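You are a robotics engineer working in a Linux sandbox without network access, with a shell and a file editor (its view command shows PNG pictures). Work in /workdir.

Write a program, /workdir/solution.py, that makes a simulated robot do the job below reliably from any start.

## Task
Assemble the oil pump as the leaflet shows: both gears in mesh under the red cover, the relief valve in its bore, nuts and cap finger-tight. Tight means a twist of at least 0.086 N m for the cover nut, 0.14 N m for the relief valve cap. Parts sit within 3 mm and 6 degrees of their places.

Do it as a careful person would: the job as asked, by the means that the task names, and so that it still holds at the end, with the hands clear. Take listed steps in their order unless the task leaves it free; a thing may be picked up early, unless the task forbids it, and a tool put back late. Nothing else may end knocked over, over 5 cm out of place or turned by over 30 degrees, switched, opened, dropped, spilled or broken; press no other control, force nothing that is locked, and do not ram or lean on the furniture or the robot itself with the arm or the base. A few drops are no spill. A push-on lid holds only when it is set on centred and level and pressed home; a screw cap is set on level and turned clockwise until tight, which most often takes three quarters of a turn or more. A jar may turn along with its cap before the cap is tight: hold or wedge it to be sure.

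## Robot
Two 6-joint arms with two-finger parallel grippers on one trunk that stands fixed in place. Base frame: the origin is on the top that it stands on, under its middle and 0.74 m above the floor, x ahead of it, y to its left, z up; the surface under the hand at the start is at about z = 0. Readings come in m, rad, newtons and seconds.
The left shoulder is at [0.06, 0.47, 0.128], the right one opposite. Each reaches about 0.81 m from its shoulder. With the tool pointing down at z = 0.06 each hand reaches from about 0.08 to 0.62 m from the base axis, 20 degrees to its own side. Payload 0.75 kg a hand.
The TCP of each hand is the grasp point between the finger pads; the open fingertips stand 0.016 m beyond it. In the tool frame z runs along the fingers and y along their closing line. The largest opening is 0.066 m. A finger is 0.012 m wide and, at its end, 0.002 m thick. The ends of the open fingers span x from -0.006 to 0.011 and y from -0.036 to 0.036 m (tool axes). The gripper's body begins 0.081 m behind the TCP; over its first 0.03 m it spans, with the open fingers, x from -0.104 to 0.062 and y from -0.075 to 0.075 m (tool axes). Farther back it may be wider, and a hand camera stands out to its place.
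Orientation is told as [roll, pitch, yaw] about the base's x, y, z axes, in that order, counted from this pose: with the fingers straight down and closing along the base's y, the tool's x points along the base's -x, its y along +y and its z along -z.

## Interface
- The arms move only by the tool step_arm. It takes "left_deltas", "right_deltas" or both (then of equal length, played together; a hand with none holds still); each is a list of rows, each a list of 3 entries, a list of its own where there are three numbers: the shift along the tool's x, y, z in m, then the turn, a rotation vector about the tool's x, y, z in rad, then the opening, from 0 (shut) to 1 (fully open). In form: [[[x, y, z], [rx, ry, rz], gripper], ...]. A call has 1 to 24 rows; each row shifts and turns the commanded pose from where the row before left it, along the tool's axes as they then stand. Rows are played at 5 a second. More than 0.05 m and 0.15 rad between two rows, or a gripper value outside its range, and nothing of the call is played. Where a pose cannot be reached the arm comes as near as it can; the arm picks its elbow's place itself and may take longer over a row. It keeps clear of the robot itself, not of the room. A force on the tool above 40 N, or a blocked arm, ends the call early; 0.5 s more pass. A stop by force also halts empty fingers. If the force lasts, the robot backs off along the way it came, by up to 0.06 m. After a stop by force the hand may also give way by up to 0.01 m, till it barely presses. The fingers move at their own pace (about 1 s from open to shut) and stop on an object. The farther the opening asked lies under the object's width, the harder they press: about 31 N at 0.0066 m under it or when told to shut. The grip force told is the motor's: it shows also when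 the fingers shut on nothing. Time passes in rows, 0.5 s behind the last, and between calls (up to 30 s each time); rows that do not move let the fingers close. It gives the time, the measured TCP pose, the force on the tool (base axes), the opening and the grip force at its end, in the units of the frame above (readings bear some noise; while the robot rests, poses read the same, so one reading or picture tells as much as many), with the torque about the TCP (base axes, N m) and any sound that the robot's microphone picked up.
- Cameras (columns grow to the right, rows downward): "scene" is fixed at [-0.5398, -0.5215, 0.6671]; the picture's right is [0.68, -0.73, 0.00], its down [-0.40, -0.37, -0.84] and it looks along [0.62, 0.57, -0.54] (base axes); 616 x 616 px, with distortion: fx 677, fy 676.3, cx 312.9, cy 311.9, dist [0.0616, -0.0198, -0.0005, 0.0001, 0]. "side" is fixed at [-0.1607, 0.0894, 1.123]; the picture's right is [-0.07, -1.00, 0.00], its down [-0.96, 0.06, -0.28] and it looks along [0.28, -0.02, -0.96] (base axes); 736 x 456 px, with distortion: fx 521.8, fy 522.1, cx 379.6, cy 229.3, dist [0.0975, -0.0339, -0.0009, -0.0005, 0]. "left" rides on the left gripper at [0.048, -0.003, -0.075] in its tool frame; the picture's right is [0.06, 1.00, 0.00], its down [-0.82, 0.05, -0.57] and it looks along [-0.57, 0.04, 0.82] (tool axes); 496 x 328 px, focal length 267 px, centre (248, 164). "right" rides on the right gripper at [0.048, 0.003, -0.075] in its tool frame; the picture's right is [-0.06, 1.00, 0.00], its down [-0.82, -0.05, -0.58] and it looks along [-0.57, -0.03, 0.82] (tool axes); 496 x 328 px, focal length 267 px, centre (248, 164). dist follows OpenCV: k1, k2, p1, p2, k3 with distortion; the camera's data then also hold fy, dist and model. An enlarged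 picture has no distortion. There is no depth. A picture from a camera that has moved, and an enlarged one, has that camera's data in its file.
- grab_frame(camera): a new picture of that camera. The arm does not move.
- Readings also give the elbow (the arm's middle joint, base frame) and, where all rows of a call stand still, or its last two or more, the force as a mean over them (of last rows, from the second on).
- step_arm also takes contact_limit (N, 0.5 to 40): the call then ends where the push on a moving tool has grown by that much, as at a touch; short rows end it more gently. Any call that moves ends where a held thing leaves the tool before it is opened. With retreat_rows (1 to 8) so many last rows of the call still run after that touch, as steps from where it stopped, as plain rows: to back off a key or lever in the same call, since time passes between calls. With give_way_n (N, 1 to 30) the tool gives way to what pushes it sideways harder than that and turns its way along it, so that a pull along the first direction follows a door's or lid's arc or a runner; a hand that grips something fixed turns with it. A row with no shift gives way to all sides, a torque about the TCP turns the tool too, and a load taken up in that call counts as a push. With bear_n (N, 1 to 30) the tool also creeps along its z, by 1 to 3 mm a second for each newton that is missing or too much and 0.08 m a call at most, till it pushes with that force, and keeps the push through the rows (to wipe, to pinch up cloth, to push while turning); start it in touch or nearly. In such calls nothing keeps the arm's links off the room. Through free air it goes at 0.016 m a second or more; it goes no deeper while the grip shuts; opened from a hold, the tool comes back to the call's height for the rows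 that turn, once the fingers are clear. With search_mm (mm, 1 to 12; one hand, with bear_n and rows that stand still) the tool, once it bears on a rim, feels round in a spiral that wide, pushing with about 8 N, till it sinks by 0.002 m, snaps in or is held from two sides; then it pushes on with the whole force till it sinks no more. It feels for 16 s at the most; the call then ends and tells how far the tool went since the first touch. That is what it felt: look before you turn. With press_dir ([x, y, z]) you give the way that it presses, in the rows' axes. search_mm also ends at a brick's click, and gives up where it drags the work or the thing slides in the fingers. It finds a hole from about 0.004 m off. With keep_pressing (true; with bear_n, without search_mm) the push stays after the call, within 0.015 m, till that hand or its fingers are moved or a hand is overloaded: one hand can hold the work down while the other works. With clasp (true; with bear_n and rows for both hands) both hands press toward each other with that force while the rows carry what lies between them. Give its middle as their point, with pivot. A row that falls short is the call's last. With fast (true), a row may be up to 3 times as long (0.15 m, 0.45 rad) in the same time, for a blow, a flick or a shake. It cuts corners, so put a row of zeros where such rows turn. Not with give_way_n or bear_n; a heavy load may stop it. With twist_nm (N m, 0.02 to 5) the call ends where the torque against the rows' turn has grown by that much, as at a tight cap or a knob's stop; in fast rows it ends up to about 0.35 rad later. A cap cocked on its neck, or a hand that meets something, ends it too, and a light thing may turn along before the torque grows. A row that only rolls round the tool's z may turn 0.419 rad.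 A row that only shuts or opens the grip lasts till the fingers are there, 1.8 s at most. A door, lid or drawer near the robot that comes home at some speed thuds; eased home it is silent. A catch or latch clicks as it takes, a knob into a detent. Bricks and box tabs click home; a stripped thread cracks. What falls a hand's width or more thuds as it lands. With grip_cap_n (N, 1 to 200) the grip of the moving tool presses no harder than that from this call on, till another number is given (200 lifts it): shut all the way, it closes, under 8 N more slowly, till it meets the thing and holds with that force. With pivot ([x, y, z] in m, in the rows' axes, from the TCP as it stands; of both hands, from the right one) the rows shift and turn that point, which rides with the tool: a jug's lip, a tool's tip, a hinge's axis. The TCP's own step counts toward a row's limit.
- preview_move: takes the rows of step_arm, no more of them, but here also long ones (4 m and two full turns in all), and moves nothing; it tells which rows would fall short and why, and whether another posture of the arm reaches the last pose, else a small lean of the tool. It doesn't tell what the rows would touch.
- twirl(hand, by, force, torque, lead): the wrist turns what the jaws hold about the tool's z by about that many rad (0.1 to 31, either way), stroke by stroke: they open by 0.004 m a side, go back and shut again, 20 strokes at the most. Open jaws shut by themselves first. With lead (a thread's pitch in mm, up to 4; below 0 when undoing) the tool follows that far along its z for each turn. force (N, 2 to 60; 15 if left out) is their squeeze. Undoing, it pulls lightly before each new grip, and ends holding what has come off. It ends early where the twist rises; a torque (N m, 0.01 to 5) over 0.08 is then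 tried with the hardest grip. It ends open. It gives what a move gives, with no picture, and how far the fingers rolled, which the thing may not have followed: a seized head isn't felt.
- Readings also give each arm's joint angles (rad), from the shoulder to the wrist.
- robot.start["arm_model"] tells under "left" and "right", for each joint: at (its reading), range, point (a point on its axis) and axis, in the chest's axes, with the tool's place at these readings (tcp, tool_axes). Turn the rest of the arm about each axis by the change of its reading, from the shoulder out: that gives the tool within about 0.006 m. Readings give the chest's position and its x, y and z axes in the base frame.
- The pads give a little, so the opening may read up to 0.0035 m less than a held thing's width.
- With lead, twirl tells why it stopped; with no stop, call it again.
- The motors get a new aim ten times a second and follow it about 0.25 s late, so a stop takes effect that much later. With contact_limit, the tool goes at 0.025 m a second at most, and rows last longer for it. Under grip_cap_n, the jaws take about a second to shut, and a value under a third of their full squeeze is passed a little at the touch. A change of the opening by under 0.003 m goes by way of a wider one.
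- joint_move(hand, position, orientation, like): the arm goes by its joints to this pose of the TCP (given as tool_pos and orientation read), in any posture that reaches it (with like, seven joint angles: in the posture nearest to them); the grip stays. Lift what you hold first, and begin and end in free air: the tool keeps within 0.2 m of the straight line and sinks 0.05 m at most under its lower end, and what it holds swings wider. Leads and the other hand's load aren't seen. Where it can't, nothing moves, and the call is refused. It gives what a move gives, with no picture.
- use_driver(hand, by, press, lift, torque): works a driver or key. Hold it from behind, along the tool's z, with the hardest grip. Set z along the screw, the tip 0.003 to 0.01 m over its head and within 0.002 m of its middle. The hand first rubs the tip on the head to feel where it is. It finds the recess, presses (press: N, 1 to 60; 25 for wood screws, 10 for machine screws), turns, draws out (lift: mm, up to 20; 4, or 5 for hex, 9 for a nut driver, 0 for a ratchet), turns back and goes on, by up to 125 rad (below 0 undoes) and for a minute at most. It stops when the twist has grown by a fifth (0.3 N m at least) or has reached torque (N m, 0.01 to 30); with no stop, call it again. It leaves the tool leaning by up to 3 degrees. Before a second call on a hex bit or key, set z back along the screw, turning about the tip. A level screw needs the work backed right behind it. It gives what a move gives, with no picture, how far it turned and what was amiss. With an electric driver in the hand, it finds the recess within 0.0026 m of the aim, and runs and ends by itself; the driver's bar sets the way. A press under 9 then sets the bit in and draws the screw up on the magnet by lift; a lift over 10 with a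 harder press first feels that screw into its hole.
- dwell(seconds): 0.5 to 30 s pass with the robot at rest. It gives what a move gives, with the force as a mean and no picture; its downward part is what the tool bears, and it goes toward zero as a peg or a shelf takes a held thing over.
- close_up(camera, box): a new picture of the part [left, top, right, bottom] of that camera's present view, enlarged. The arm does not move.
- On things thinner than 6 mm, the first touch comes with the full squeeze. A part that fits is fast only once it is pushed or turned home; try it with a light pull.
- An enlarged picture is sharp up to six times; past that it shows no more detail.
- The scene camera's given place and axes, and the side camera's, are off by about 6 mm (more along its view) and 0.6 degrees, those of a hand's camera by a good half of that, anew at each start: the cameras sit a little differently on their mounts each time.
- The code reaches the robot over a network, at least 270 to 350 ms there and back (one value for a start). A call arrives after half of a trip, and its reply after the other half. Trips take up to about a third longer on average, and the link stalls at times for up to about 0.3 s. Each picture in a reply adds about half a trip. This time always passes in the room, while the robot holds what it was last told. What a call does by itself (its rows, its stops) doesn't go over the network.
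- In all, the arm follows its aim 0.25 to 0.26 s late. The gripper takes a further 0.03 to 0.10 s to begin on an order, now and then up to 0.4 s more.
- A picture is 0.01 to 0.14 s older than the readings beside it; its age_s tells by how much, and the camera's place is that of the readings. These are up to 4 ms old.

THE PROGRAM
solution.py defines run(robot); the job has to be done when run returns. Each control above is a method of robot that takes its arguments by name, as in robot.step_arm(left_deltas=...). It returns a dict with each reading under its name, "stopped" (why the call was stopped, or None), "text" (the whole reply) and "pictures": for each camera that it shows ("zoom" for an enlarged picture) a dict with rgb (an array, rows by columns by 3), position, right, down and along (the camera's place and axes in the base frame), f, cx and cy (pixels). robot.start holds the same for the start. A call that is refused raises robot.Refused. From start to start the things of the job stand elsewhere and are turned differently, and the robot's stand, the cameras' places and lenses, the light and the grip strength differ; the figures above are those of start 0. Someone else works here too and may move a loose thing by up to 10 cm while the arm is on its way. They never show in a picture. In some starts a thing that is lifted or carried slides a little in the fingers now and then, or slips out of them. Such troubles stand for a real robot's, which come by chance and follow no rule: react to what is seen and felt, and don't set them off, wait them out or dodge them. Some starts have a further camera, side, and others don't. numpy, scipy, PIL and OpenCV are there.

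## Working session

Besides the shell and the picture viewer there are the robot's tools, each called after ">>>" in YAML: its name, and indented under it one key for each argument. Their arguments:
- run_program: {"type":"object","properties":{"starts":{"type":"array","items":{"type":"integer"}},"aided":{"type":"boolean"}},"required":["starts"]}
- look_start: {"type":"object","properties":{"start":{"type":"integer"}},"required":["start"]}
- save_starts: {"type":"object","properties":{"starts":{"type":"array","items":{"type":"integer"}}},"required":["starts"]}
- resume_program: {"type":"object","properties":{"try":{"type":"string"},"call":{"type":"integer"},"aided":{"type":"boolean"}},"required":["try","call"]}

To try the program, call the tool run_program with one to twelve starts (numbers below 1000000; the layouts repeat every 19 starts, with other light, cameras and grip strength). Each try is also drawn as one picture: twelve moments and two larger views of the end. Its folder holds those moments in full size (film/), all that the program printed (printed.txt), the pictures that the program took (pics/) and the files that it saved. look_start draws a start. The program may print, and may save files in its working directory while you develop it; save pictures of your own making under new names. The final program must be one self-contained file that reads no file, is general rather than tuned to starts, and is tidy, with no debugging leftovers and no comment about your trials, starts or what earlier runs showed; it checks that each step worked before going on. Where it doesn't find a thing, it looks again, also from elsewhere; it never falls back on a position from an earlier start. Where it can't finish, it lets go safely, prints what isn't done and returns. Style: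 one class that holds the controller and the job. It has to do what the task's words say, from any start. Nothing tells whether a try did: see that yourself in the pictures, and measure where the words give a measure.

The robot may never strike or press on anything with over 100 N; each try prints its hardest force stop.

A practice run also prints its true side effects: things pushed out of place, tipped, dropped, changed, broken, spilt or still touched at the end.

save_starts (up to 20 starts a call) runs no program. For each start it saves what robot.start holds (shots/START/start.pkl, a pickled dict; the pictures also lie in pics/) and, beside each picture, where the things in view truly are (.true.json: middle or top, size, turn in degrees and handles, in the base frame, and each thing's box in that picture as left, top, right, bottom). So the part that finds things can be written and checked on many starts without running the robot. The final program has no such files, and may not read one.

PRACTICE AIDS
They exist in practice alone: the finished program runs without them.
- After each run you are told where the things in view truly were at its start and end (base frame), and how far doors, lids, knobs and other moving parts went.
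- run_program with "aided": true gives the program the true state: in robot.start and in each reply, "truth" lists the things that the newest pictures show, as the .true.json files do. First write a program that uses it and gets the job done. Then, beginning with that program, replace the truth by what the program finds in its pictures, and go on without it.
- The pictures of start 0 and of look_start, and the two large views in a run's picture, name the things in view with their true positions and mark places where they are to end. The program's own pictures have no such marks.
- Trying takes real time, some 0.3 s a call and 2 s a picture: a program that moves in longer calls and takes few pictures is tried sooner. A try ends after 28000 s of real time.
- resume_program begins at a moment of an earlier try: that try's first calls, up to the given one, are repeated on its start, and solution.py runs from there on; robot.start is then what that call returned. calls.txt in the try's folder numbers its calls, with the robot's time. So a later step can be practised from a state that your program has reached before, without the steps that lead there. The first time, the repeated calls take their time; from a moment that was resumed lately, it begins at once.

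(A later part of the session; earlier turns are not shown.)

View /workdir/tmp/scene0.jpg

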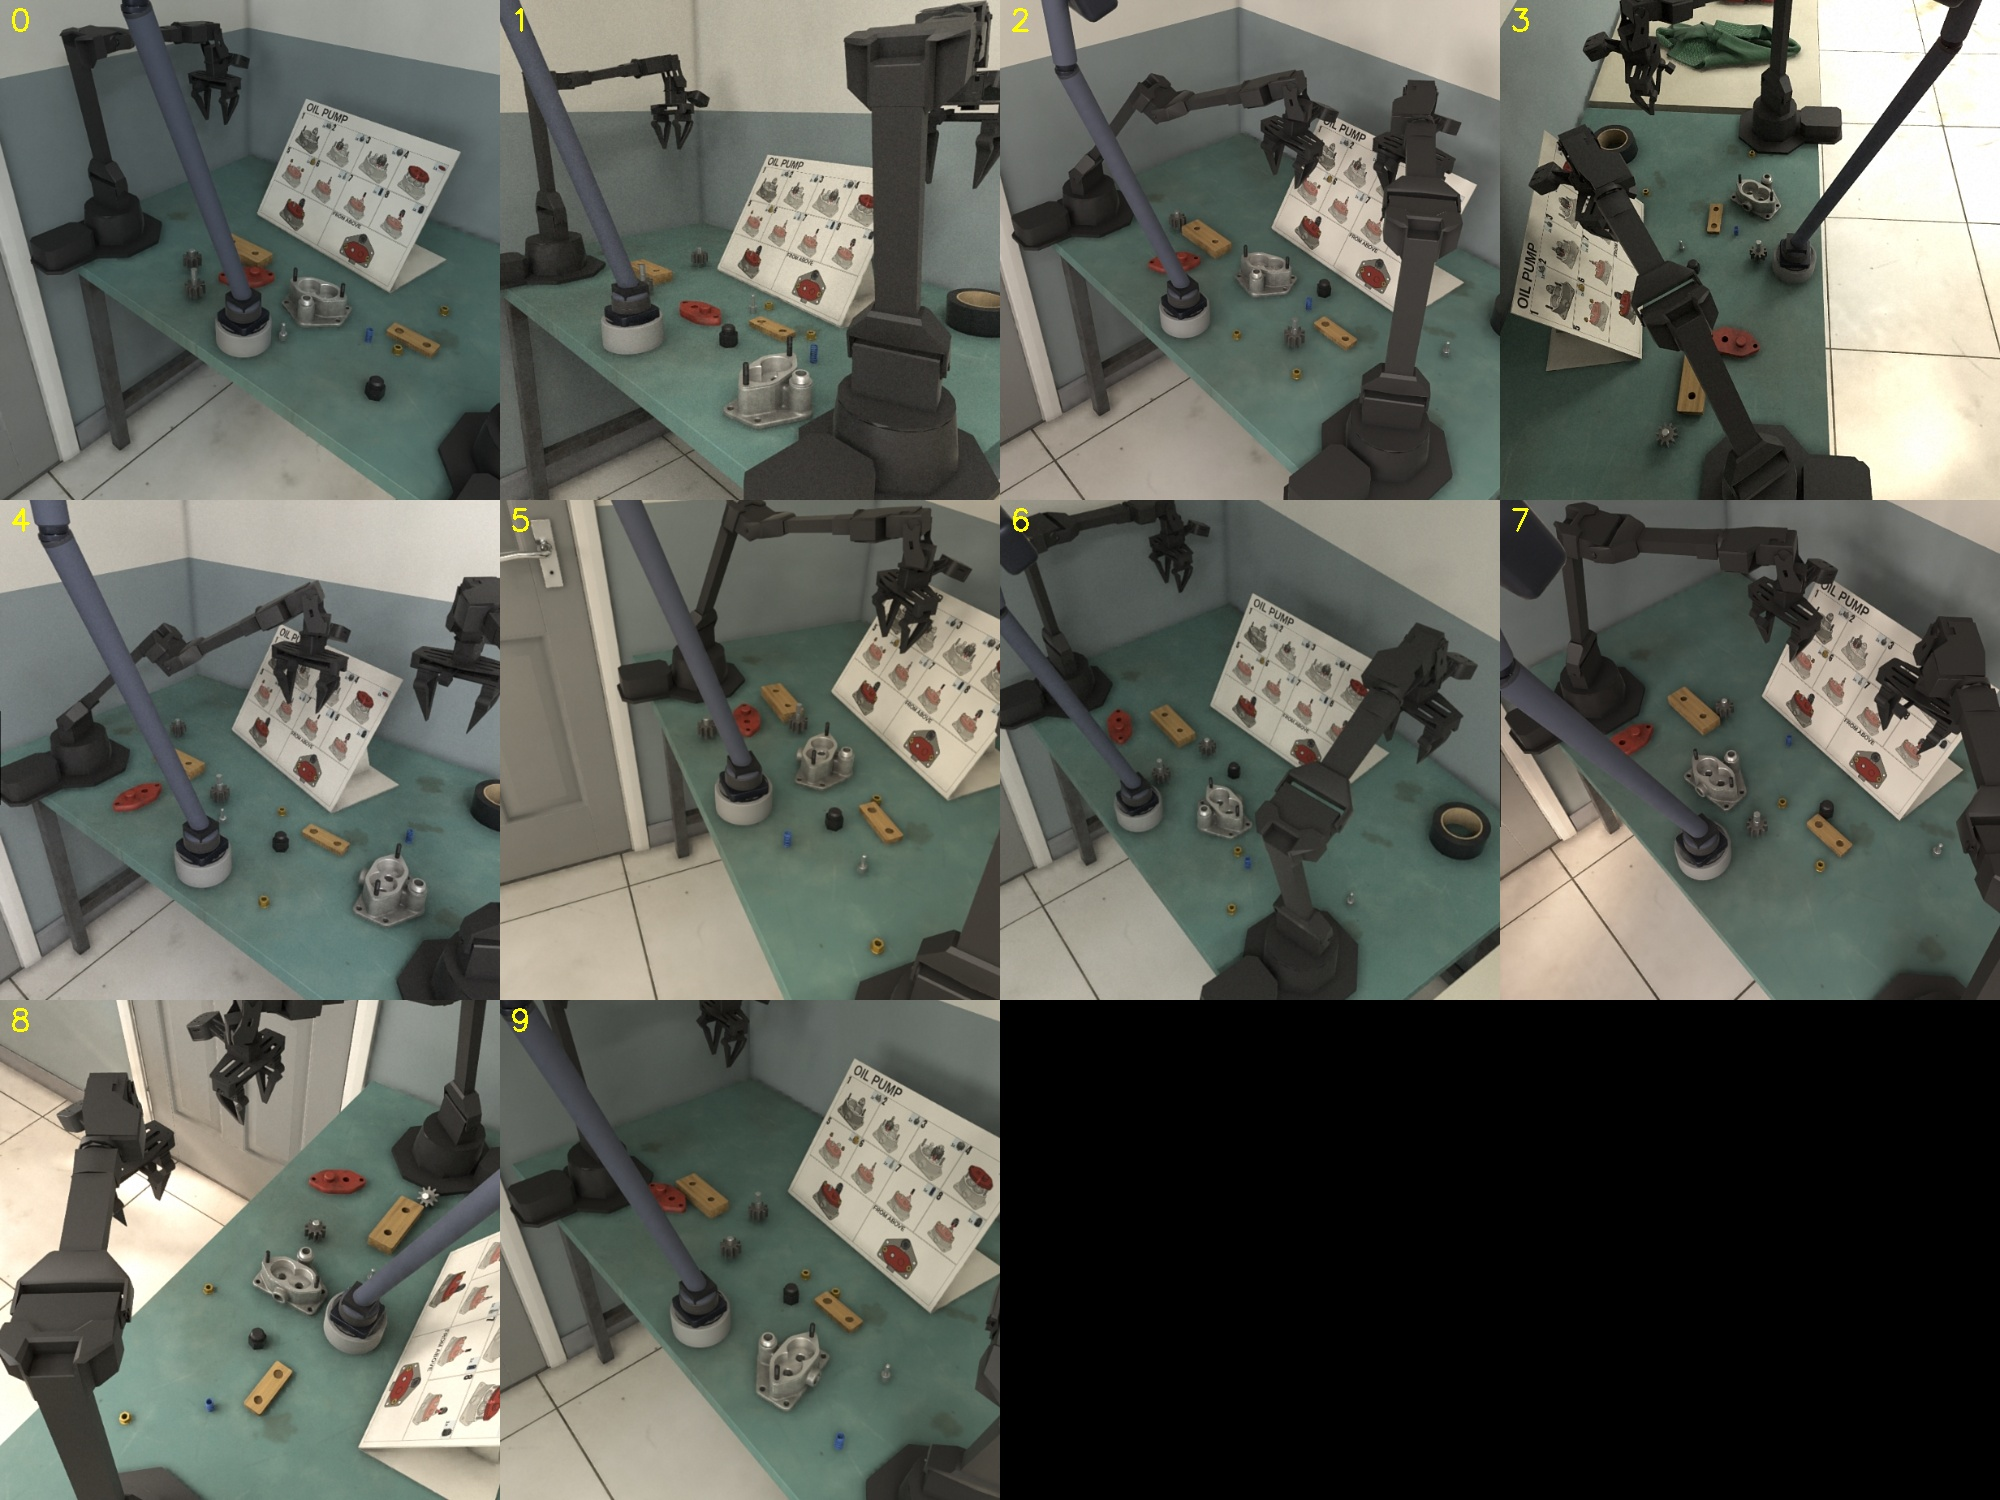

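View /workdir/tmp/side0.jpg

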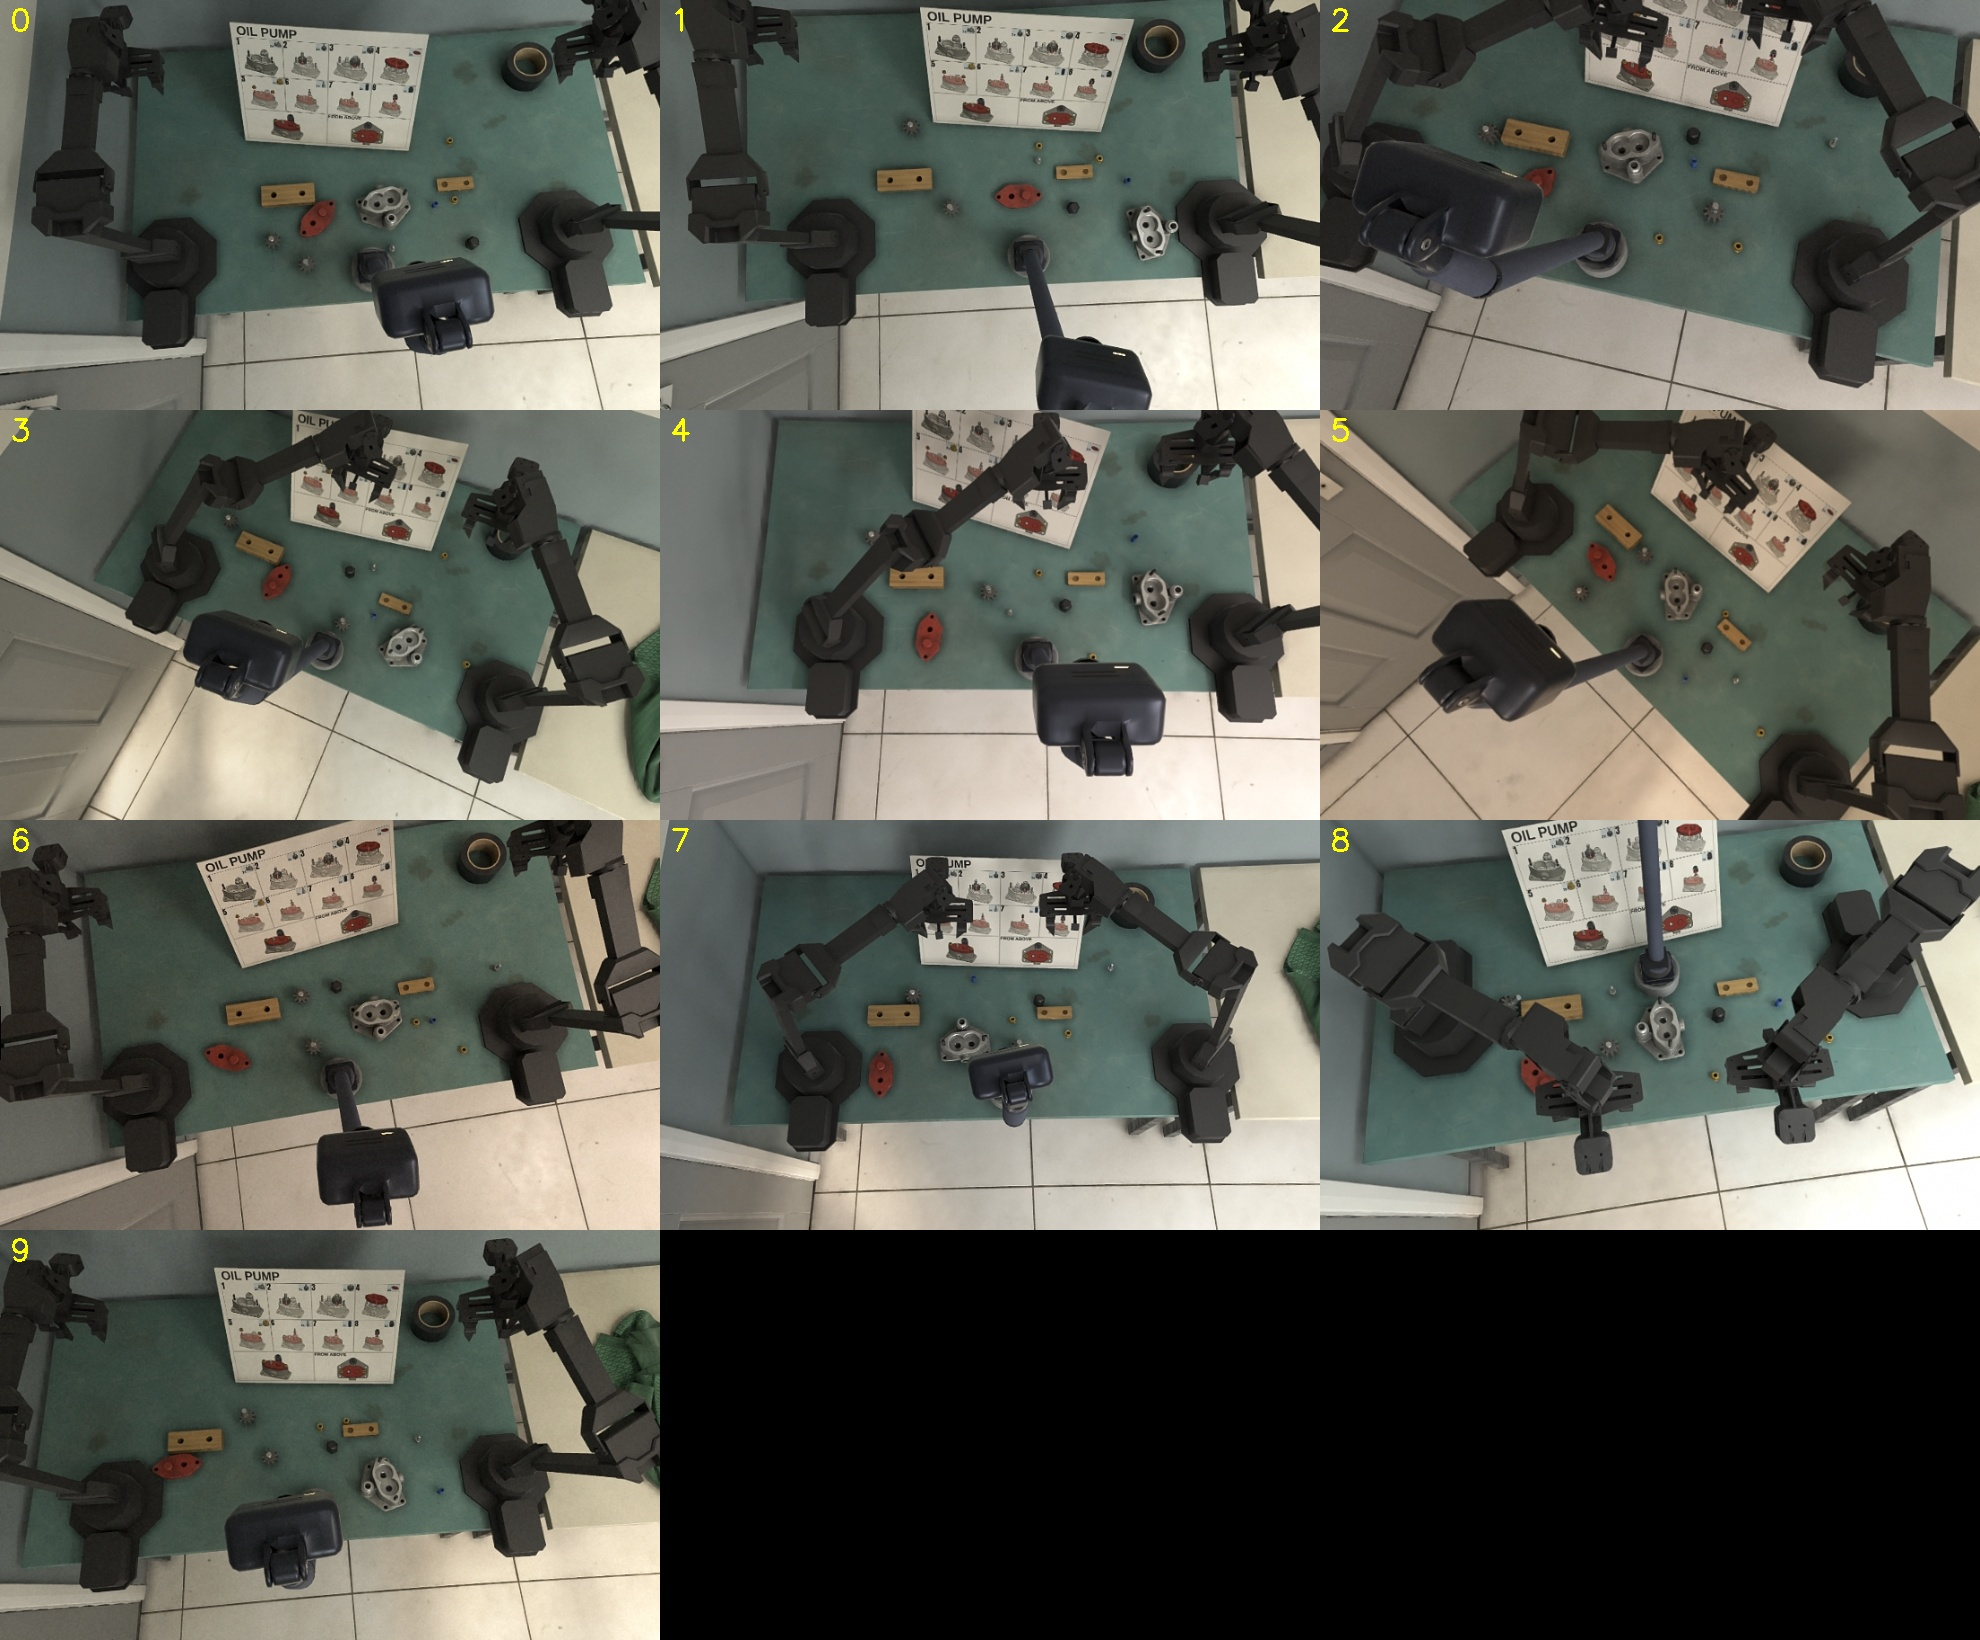

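View /workdir/tmp/side1.jpg

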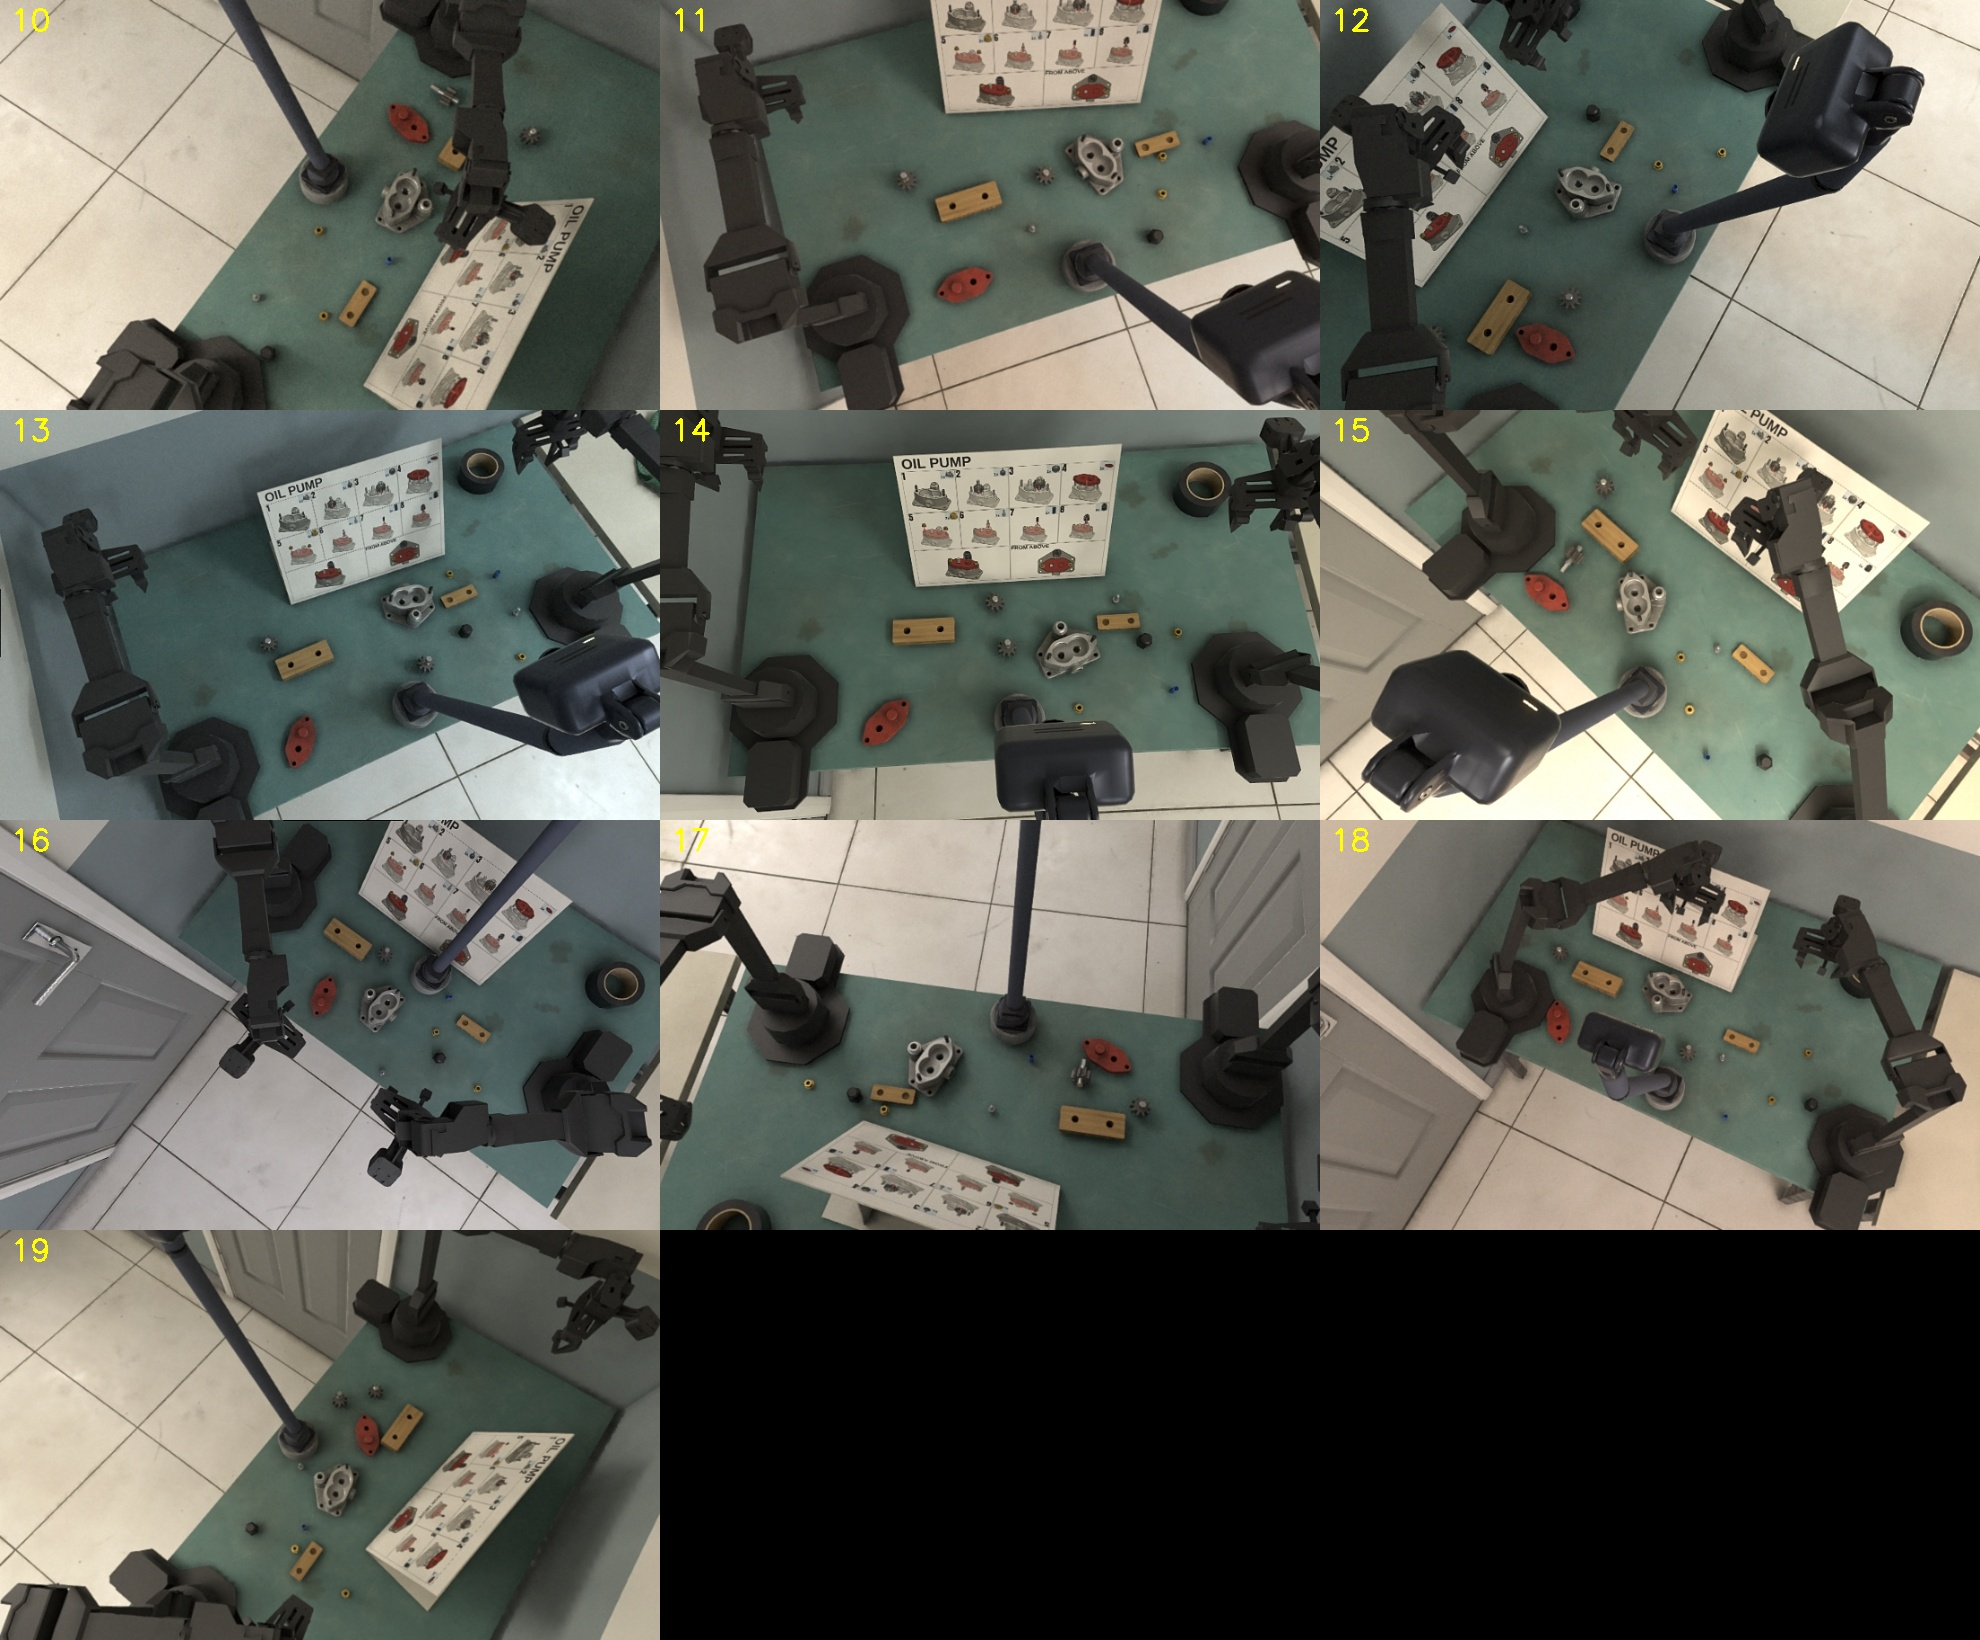

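```bash
cd /workdir; cat > solution.py <<'EOF'
import numpy as np, cv2
def run(robot):
    print([a for a in dir(robot) if not a.startswith('_')])
    print(robot.start.get('truth'))
    r=robot.close_up(camera='side', box=[250,20,490,170])
    print(r.keys(), r['text'], {k:(v if k!='rgb' else v.shape) for k,v in r['pictures']['zoom'].items()})
    for b in ([255,40,375,115],[360,45,480,120],[255,90,375,165],[360,95,480,170],[370,195,490,270],[280,215,400,310],[450,200,570,290]):
        robot.close_up(camera='side', box=b)
    for b in ([340,315,443,418],[205,290,308,393],[425,395,528,498],[250,290,353,393]):
        r=robot.close_up(camera='scene', box=b)
    print(r.get('truth'))
    r=robot.step_arm(right_deltas=[[[0,0,0],[0,0,0],1]])
    print(r['text'], list(r['pictures']))
    r=robot.close_up(camera='right', box=[200,60,300,126])
    print(r['text'], {k:(v if k!='rgb' else v.shape) for k,v in r['pictures']['zoom'].items()})
EOF
```

```text
(no output)
```

>>> run_program:
  starts: [0]
  aided: true

```text
start 0: the program ran to its end; ended at 8 s after 14 calls; force stops 0; side effects: none; picture: runs/002_start0/film.png
truly, at the start (base frame, m): oil pump body middle [0.149, -0.045, 0.039], turned 102.0 degrees; drive gear middle [0.022, 0.153, 0.035], turned -53.0 degrees; idler gear middle [0.085, 0.231, 0.025], turned 46.0 degrees; pump cover middle [0.136, 0.121, 0.013], turned -46.0 degrees; relief plunger middle [0.048, -0.053, 0.018], turned 72.0 degrees; relief spring middle [0.148, -0.169, 0.014], turned 110.0 degrees; cover nut middle [0.16, -0.221, 0.006], turned 169.0 degrees; cover nut middle [0.317, -0.23, 0.006], turned -13.0 degrees; relief valve cap middle [0.047, -0.245, 0.017], turned 1.0 degrees; duct tape middle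 [0.5, -0.45, 0.024], turned -78.0 degrees; leaflet middle [0.423, 0.072, 0.133], turned -98.0 degrees
truly, at the end (base frame, m): oil pump body middle [0.149, -0.045, 0.039], turned 102.0 degrees; drive gear middle [0.022, 0.153, 0.035], turned -53.0 degrees; idler gear middle [0.085, 0.231, 0.025], turned 46.0 degrees; pump cover middle [0.136, 0.121, 0.013], turned -46.0 degrees; relief plunger middle [0.048, -0.053, 0.018], turned 72.0 degrees; relief spring middle [0.148, -0.169, 0.014], turned 110.0 degrees; cover nut middle [0.16, -0.221, 0.006], turned 169.0 degrees; cover nut middle [0.317, -0.23, 0.006], turned -13.0 degrees; relief valve cap middle [0.047, -0.245, 0.017], turned 1.0 degrees; duct tape middle [0.5, -0.45, 0.024], turned -78.0 degrees; leaflet middle [0.423, 0.072, 0.133], turned -98.0 degrees
, 0.07], 'yaw': -53.0, 'tilt': 0, 'foot_top_z': [0.0, 0.07]}, {'name': 'idler gear', 'centre': [0.085, 0.231, 0.025], 'size': [0.041, 0.04, 0.05], 'yaw': 46.0, 'tilt': 0, 'foot_top_z': [0.0, 0.05]}, {'name': 'pump cover', 'centre': [0.136, 0.121, 0.013], 'size': [0.116, 0.056, 0.026], 'yaw': -46.0, 'tilt': 0, 'foot_top_z': [0.0, 0.026]}, {'name': 'relief plunger', 'centre': [0.048, -0.053, 0.018], 'size': [0.014, 0.014, 0.036], 'yaw': 72.0, 'tilt': 0, 'foot_top_z': [0.0, 0.036]}, {'name': 'relief spring', 'centre': [0.148, -0.169, 0.014], 'size': [0.012, 0.012, 0.028], 'yaw': 110.0, 'tilt': 0, 'foot_top_z': [0.0, 0.028]}, {'name': 'cover nut', 'centre': [0.16, -0.221, 0.006], 'size': [0.019, 0.019, 0.011], 'yaw': 169.0, 'tilt': 0, 'foot_top_z': [0.0, 0.011]}, {'name': 'cover nut', 'centre': [0.317, -0.23, 0.006], 'size': [0.019, 0.019, 0.011], 'yaw': -13.0, 'tilt': 0, 'foot_top_z': [0.0, 0.011]}, {'name': 'relief valve cap', 'centre': [0.047, -0.245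, 0.017], 'size': [0.031, 0.027, 0.034], 'yaw': 1.0, 'tilt': 0, 'foot_top_z': [0.0, 0.034]}, {'name': 'duct tape', 'centre': [0.5, -0.45, 0.024], 'size': [0.115, 0.115, 0.048], 'yaw': -78.0, 'tilt': 0, 'foot_top_z': [0.0, 0.048]}, {'name': 'leaflet', 'centre': [0.423, 0.072, 0.133], 'size': [0.42, 0.193, 0.265], 'yaw': -98.0, 'tilt': 0, 'foot_top_z': [0.0, 0.265]}]
time_s: 6.9
left_tool_pos: [0.3958, 0.4702, 0.2044]
left_orientation: [-0.002, 0.01, -0.002]
left_ft_force: [-2.0, -0.5, -0.8]
left_mean force: [-1.64, 0.44, -0.61]
left_torque: [0.04, -0.15, 0.03]
left_finger_gap: 0.0659
left_grasp_force: 0.0
left_joint angles: [-0.002, -0.066, 0.0, 1.728, 0.002, 1.492, -0.005]
left_elbow: [0.0989, 0.47, 0.431]
right_tool_pos: [0.2967, -0.3981, 0.3192]
right_orientation: [-0.004, 0.009, 0.002]
right_ft_force: [0.5, -0.9, 0.3]
right_mean force: [0.68, -0.07, 0.39]
right_torque: [0.02, 0.03, -0.01]
right_finger_gap: 0.0659
right_grasp_force: 0.1
right_joint angles: [0.295, -0.319, 0.0, 1.595, 0.0, 1.876, 0.291]
right_elbow: [0.0241, -0.4811, 0.432]
right joints allow a turn about the tool's z of: [2.618, -3.316]
chest position: [0.0001, 0.0001, 0.1279]
chest axes: [[1.0, 0.0, 0.0], [0.0, 1.0, 0.0], [0.0, 0.0, 1.0]] []
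4.96 times; it has an f, cx and cy of its own {'position': array([ 0.2495, -0.3957,  0.3931]), 'right': array([ 0.0584,  0.9983, -0.0044]), 'down': array([ 0.8214, -0.0456,  0.5685]), 'along': array([ 0.5674, -0.0368, -0.8226]), 'f': 1324.7, 'cx': 238.1, 'cy': 516.2, 'age_s': 0.033, 'rgb': (328, 496, 3)}
```

```bash
cd /workdir; ls runs runs/002_start0 runs/002_start0/*; cat runs/002_start0/calls.txt; head -c 1500 runs/002_start0/printed.txt; cat > mont.py <<'EOF'
import sys,cv2,numpy as np,os
def mont(files,out,n=3,w=None,label=True):
    ims=[]
    for f in files:
        im=cv2.imread(f) if isinstance(f,str) else f
        if w: im=cv2.resize(im,(w,int(im.shape[0]*w/im.shape[1])),interpolation=cv2.INTER_CUBIC if w>im.shape[1] else cv2.INTER_AREA)
        im=im.copy()
        if label and isinstance(f,str): cv2.putText(im,os.path.basename(f),(4,14),0,.45,(0,255,255),1)
        ims.append(im)
    H=max(i.shape[0] for i in ims);W=max(i.shape[1] for i in ims)
    ims=[cv2.copyMakeBorder(i,0,H-i.shape[0],0,W-i.shape[1],0) for i in ims]
    n=min(n,len(ims))
    while len(ims)%n: ims.append(ims[0]*0)
    cv2.imwrite(out,np.vstack([np.hstack(ims[j:j+n]) for j in range(0,len(ims),n)]))
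if __name__=='__main__':
    mont(sys.argv[4:],sys.argv[1],int(sys.argv[2]),int(sys.argv[3]) or None)
EOF
```

```text
runs/002_start0/calls.txt
runs/002_start0/film.png
runs/002_start0/printed.txt
runs/002_start0/solution.py

runs:
002_start0

runs/002_start0:
calls.txt
film
film.png
pics
printed.txt
solution.py

runs/002_start0/film:
00_0s.png
01_0s.png
02_0s.png
03_5s.png
04_5s.png
05_5s.png
06_5s.png
07_5s.png
08_5s.png
09_8s.png
10_8s.png
11_8s.png

runs/002_start0/pics:
000_left.json
000_left.png
000_right.json
000_right.png
000_scene.json
000_scene.png
000_side.json
000_side.png
001_zoom.json
001_zoom.png
002_zoom.json
002_zoom.png
003_zoom.json
003_zoom.png
004_zoom.json
004_zoom.png
005_zoom.json
005_zoom.png
006_zoom.json
006_zoom.png
007_zoom.json
007_zoom.png
008_zoom.json
008_zoom.png
009_zoom.json
009_zoom.png
010_zoom.json
010_zoom.png
011_zoom.json
011_zoom.png
013_zoom.json
013_zoom.png
015_zoom.json
015_zoom.png
1 0.3 s close_up
2 0.8 s close_up
3 1.2 s close_up
4 1.7 s close_up
5 2.1 s close_up
6 2.6 s close_up
7 3.1 s close_up
8 3.6 s close_up
9 4.1 s close_up
10 4.5 s close_up
11 5.1 s close_up
12 5.6 s close_up
13 6.9 s step_arm
14 7.3 s close_up
['Refused', 'start']
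[{'name': 'oil pump body', 'centre': [0.149, -0.045, 0.039], 'size': [0.128, 0.107, 0.077], 'yaw': 102.0, 'tilt': 0, 'foot_top_z': [0.0, 0.077]}, {'name': 'drive gear', 'centre': [0.022, 0.153, 0.035], 'size': [0.041, 0.04, 0.07], 'yaw': -53.0, 'tilt': 0, 'foot_top_z': [0.0, 0.07]}, {'name': 'idler gear', 'centre': [0.085, 0.231, 0.025], 'size': [0.041, 0.04, 0.05], 'yaw': 46.0, 'tilt': 0, 'foot_top_z': [0.0, 0.05]}, {'name': 'pump cover', 'centre': [0.136, 0.121, 0.013], 'size': [0.116, 0.056, 0.026], 'yaw': -46.0, 'tilt': 0, 'foot_top_z': [0.0, 0.026]}, {'name': 'relief plunger', 'centre': [0.048, -0.053, 0.018], 'size': [0.014, 0.014, 0.036], 'yaw': 72.0, 'tilt': 0, 'foot_top_z': [0.0, 0.036]}, {'name': 'relief spring', 'centre': [0.148, -0.169, 0.014], 'size': [0.012, 0.012, 0.028], 'yaw': 110.0, 'tilt': 0, 'foot_top_z': [0.0, 0.028]}, {'name': 'cover nut', 'centre': [0.16, -0.221, 0.006], 'size': [0.019, 0.019, 0.011], 'yaw': 169.0, 'tilt': 0, 'foot_top_z': [0.0, 0.011]}, {'name': 'cover nut', 'centre': [0.317, -0.23, 0.006], 'size': [0.019, 0.019, 0.011], 'yaw': -13.0, 'tilt': 0, 'foot_top_z': [0.0, 0.011]}, {'name': 'relief valve cap', 'centre': [0.047, -0.245, 0.017], 'size': [0.031, 0.027, 0.034], 'yaw': 1.0, 'tilt': 0, 'foot_top_z': [0.0, 0.034]}, {'name': 'duct tape', 'centre': [0.5, -0.45, 0.024], 'size': [0.115, 0.115, 0.048], 'yaw': -78.0, 'tilt': 0, 'foot_top_z': [0.0, 0.048]}, {'name': 'leaflet', 'centre': [0.423, 0.072, 0.133], 'size': [0
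```

```bash
cd /workdir; P=runs/002_start0/pics; python3 mont.py tmp/a.jpg 2 0 $P/00[2-5]_zoom.png;  python3 mont.py tmp/b.jpg 3 616 $P/00[6-9]_zoom.png $P/01[01]_zoom.png
```

```text
(no output)
```

View /workdir/tmp/a.jpg

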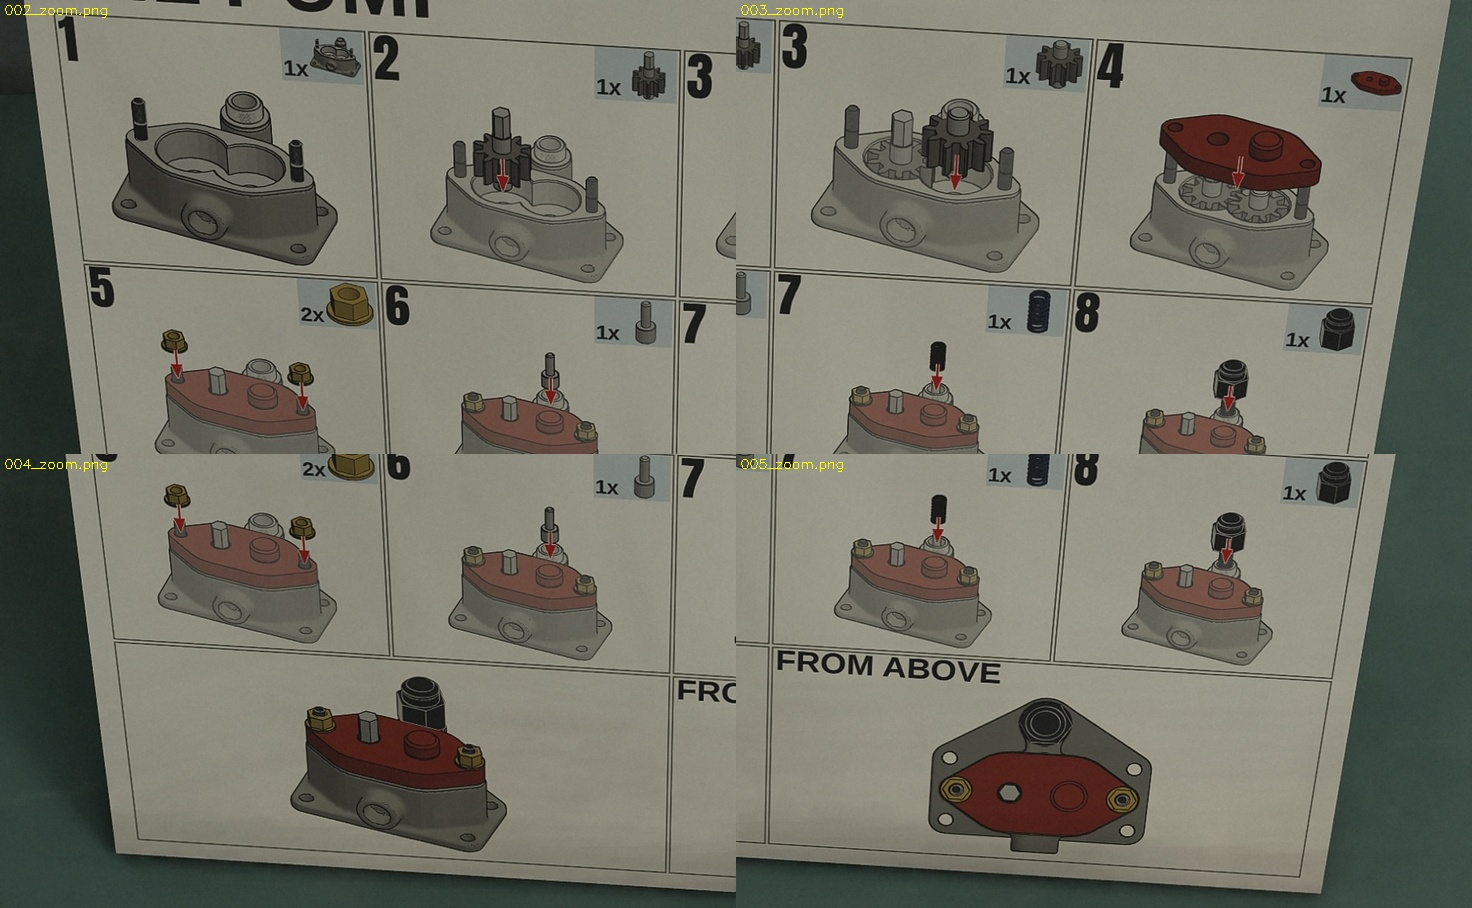

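View /workdir/tmp/b.jpg

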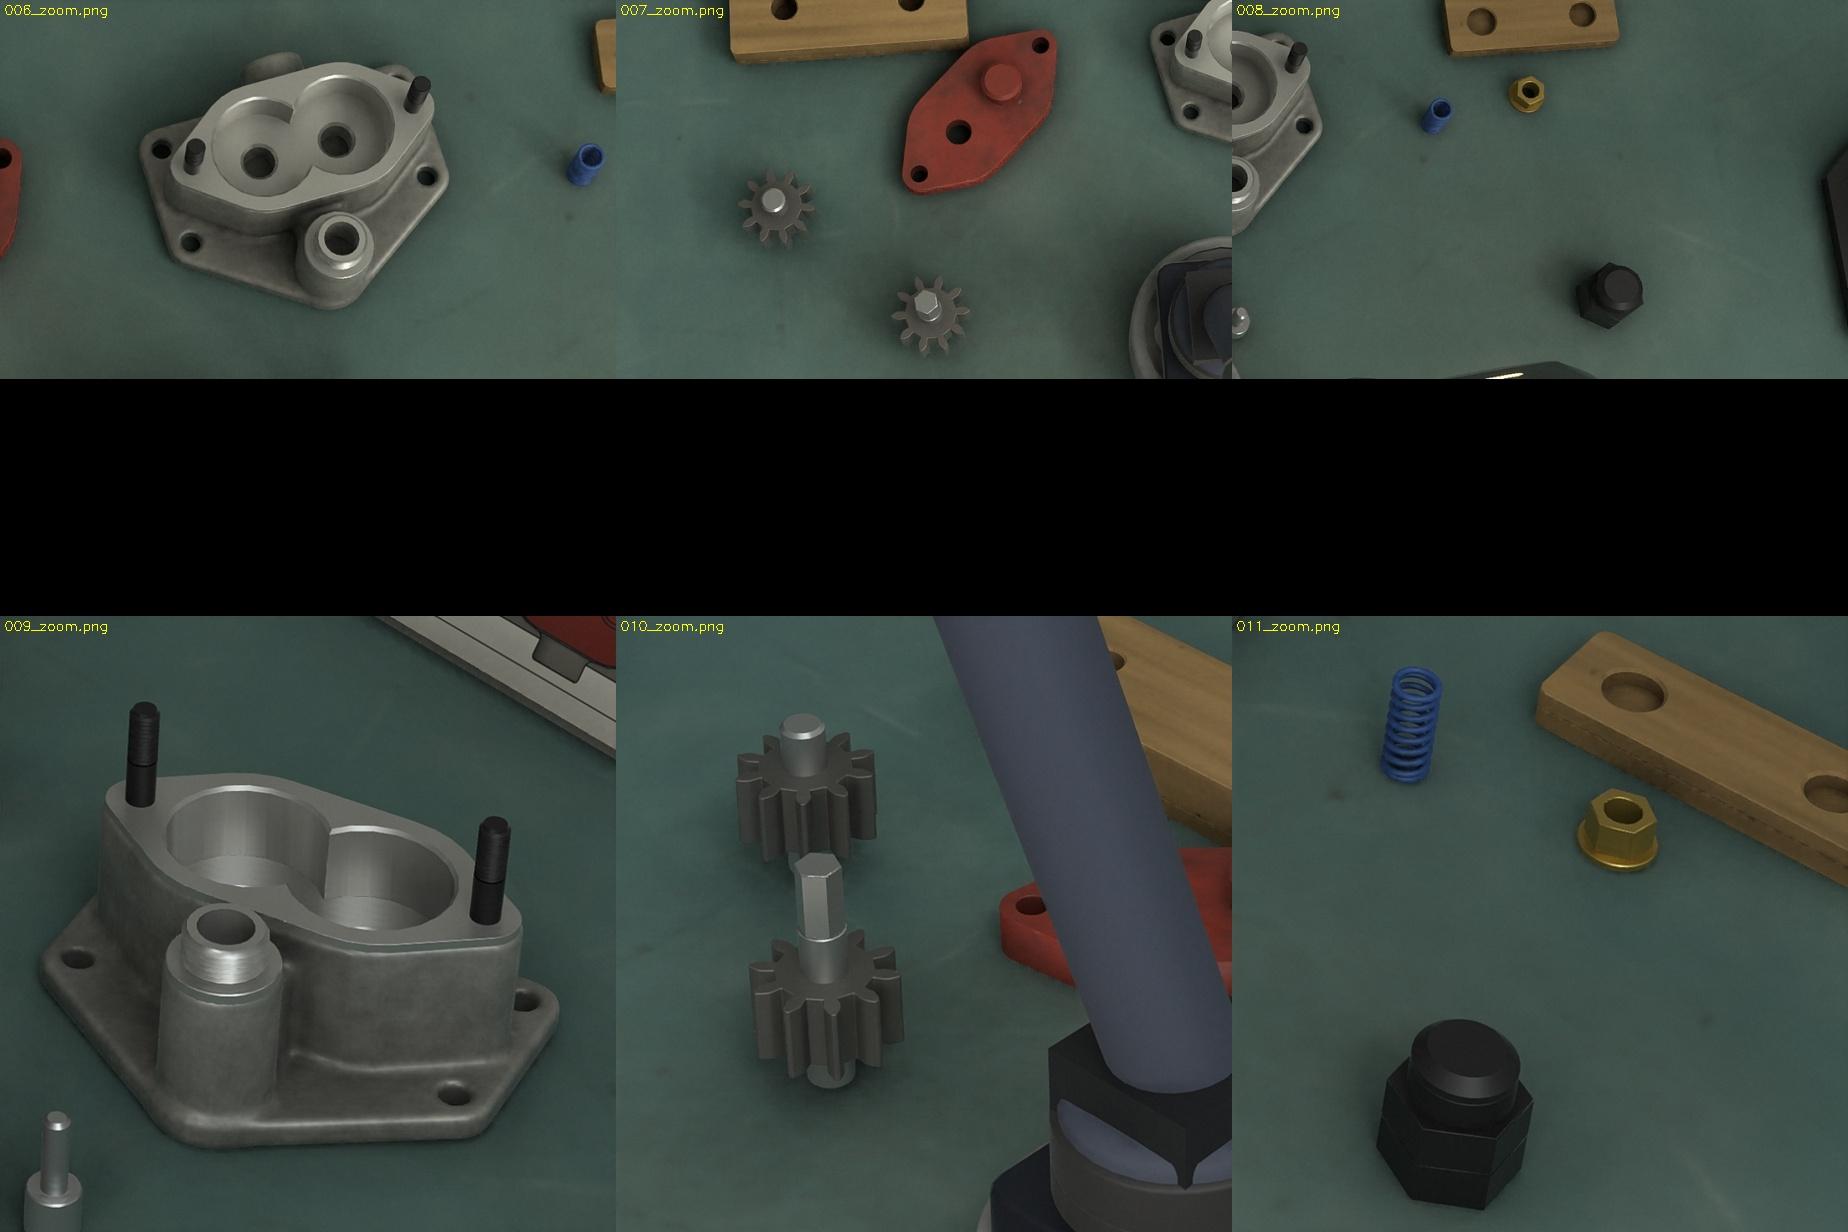

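```bash
cd /workdir; cat > solution.py <<'EOF'
import numpy as np, cv2, time
from scipy.spatial.transform import Rotation as Rot
R0=np.diag([-1.,1,-1])
def pose(r,h):
    return np.array(r[h+'_tool_pos']), Rot.from_euler('xyz',r[h+'_orientation']).as_matrix()@R0
def down(yaw): return Rot.from_euler('z',yaw).as_matrix()@R0
def run(robot):
    r=robot.start
    cmd={h:pose(r,h) for h in ('left','right')}
    def go(h,p,R,g=1,step=0.03,tail=0,**kw):
        p0,Ra=cmd[h]; p=np.array(p,float)
        rv=Rot.from_matrix(Ra.T@R).as_rotvec()
        n=int(max(1,np.ceil(np.linalg.norm(p-p0)/step),np.ceil(np.linalg.norm(rv)/0.14)))
        rows=[]
        for i in range(n):
            Ri=Ra@Rot.from_rotvec(rv*i/n).as_matrix()
            rows.append([list(Ri.T@(p-p0)/n),list(rv/n),g])
        rows+= [[[0,0,0],[0,0,0],g]]*tail
        t=time.time()
        r=robot.step_arm(**{h+'_deltas':rows},**kw)
        cmd[h]=(p,R)
        pm,Rm=pose(r,h)
        print(r['time_s'],h,'cmd',np.round(p*1000,1),'err',np.round((pm-p)*1000,1),'rot',np.round(np.degrees(Rot.from_matrix(Rm@R.T).as_rotvec()),2),'F',r[h+'_ft_force'],r[h+'_joint angles'],r['stopped'],round(time.time()-t,2))
        return r
    h='right'
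    print(robot.preview_move(right_deltas=[[[0,0,0],[0,0,0],1]])['text'])
    print(robot.preview_move(right_deltas=[[[0.25,0.35,0.28],[0,0,0],1]]))
    print(robot.preview_move(right_deltas=[[[0.1,0.65,0.28],[0,0,0],1]])['text'])
    p=np.array([.15,-.07,.14])
    r=go(h,p,down(1.3)); print(r['text'])
    robot.grab_frame(camera='right')
    print(robot.preview_move(right_deltas=[[[0,0,0],[0,0,0],1]])['text'])
    for i in range(3): go(h,p,down(1.3))
    for ax in range(3):
        for s in (1,-1):
            for i in range(8):
                p=p+np.eye(3)[ax]*0.001*s
                go(h,p,down(1.3))
    t=time.time();robot.grab_frame(camera='right');print(time.time()-t)
    r=go(h,[.15,-.05,.11],down(1.3))
    robot.grab_frame(camera='right')
    robot.grab_frame(camera='scene')
    robot.close_up(camera='right',box=[124,20,372,184])
    r=go(h,[.15,-.05,.11],down(1.3),g=0.2)
    print(r['text'])
    robot.grab_frame(camera='right')
    robot.close_up(camera='scene',box=[290,180,520,410])
    r=go(h,[.15,-.05,.11],down(0),g=0.2)
    robot.grab_frame(camera='right')
    robot.close_up(camera='scene',box=[290,180,520,410])
EOF
```

```text
(no output)
```

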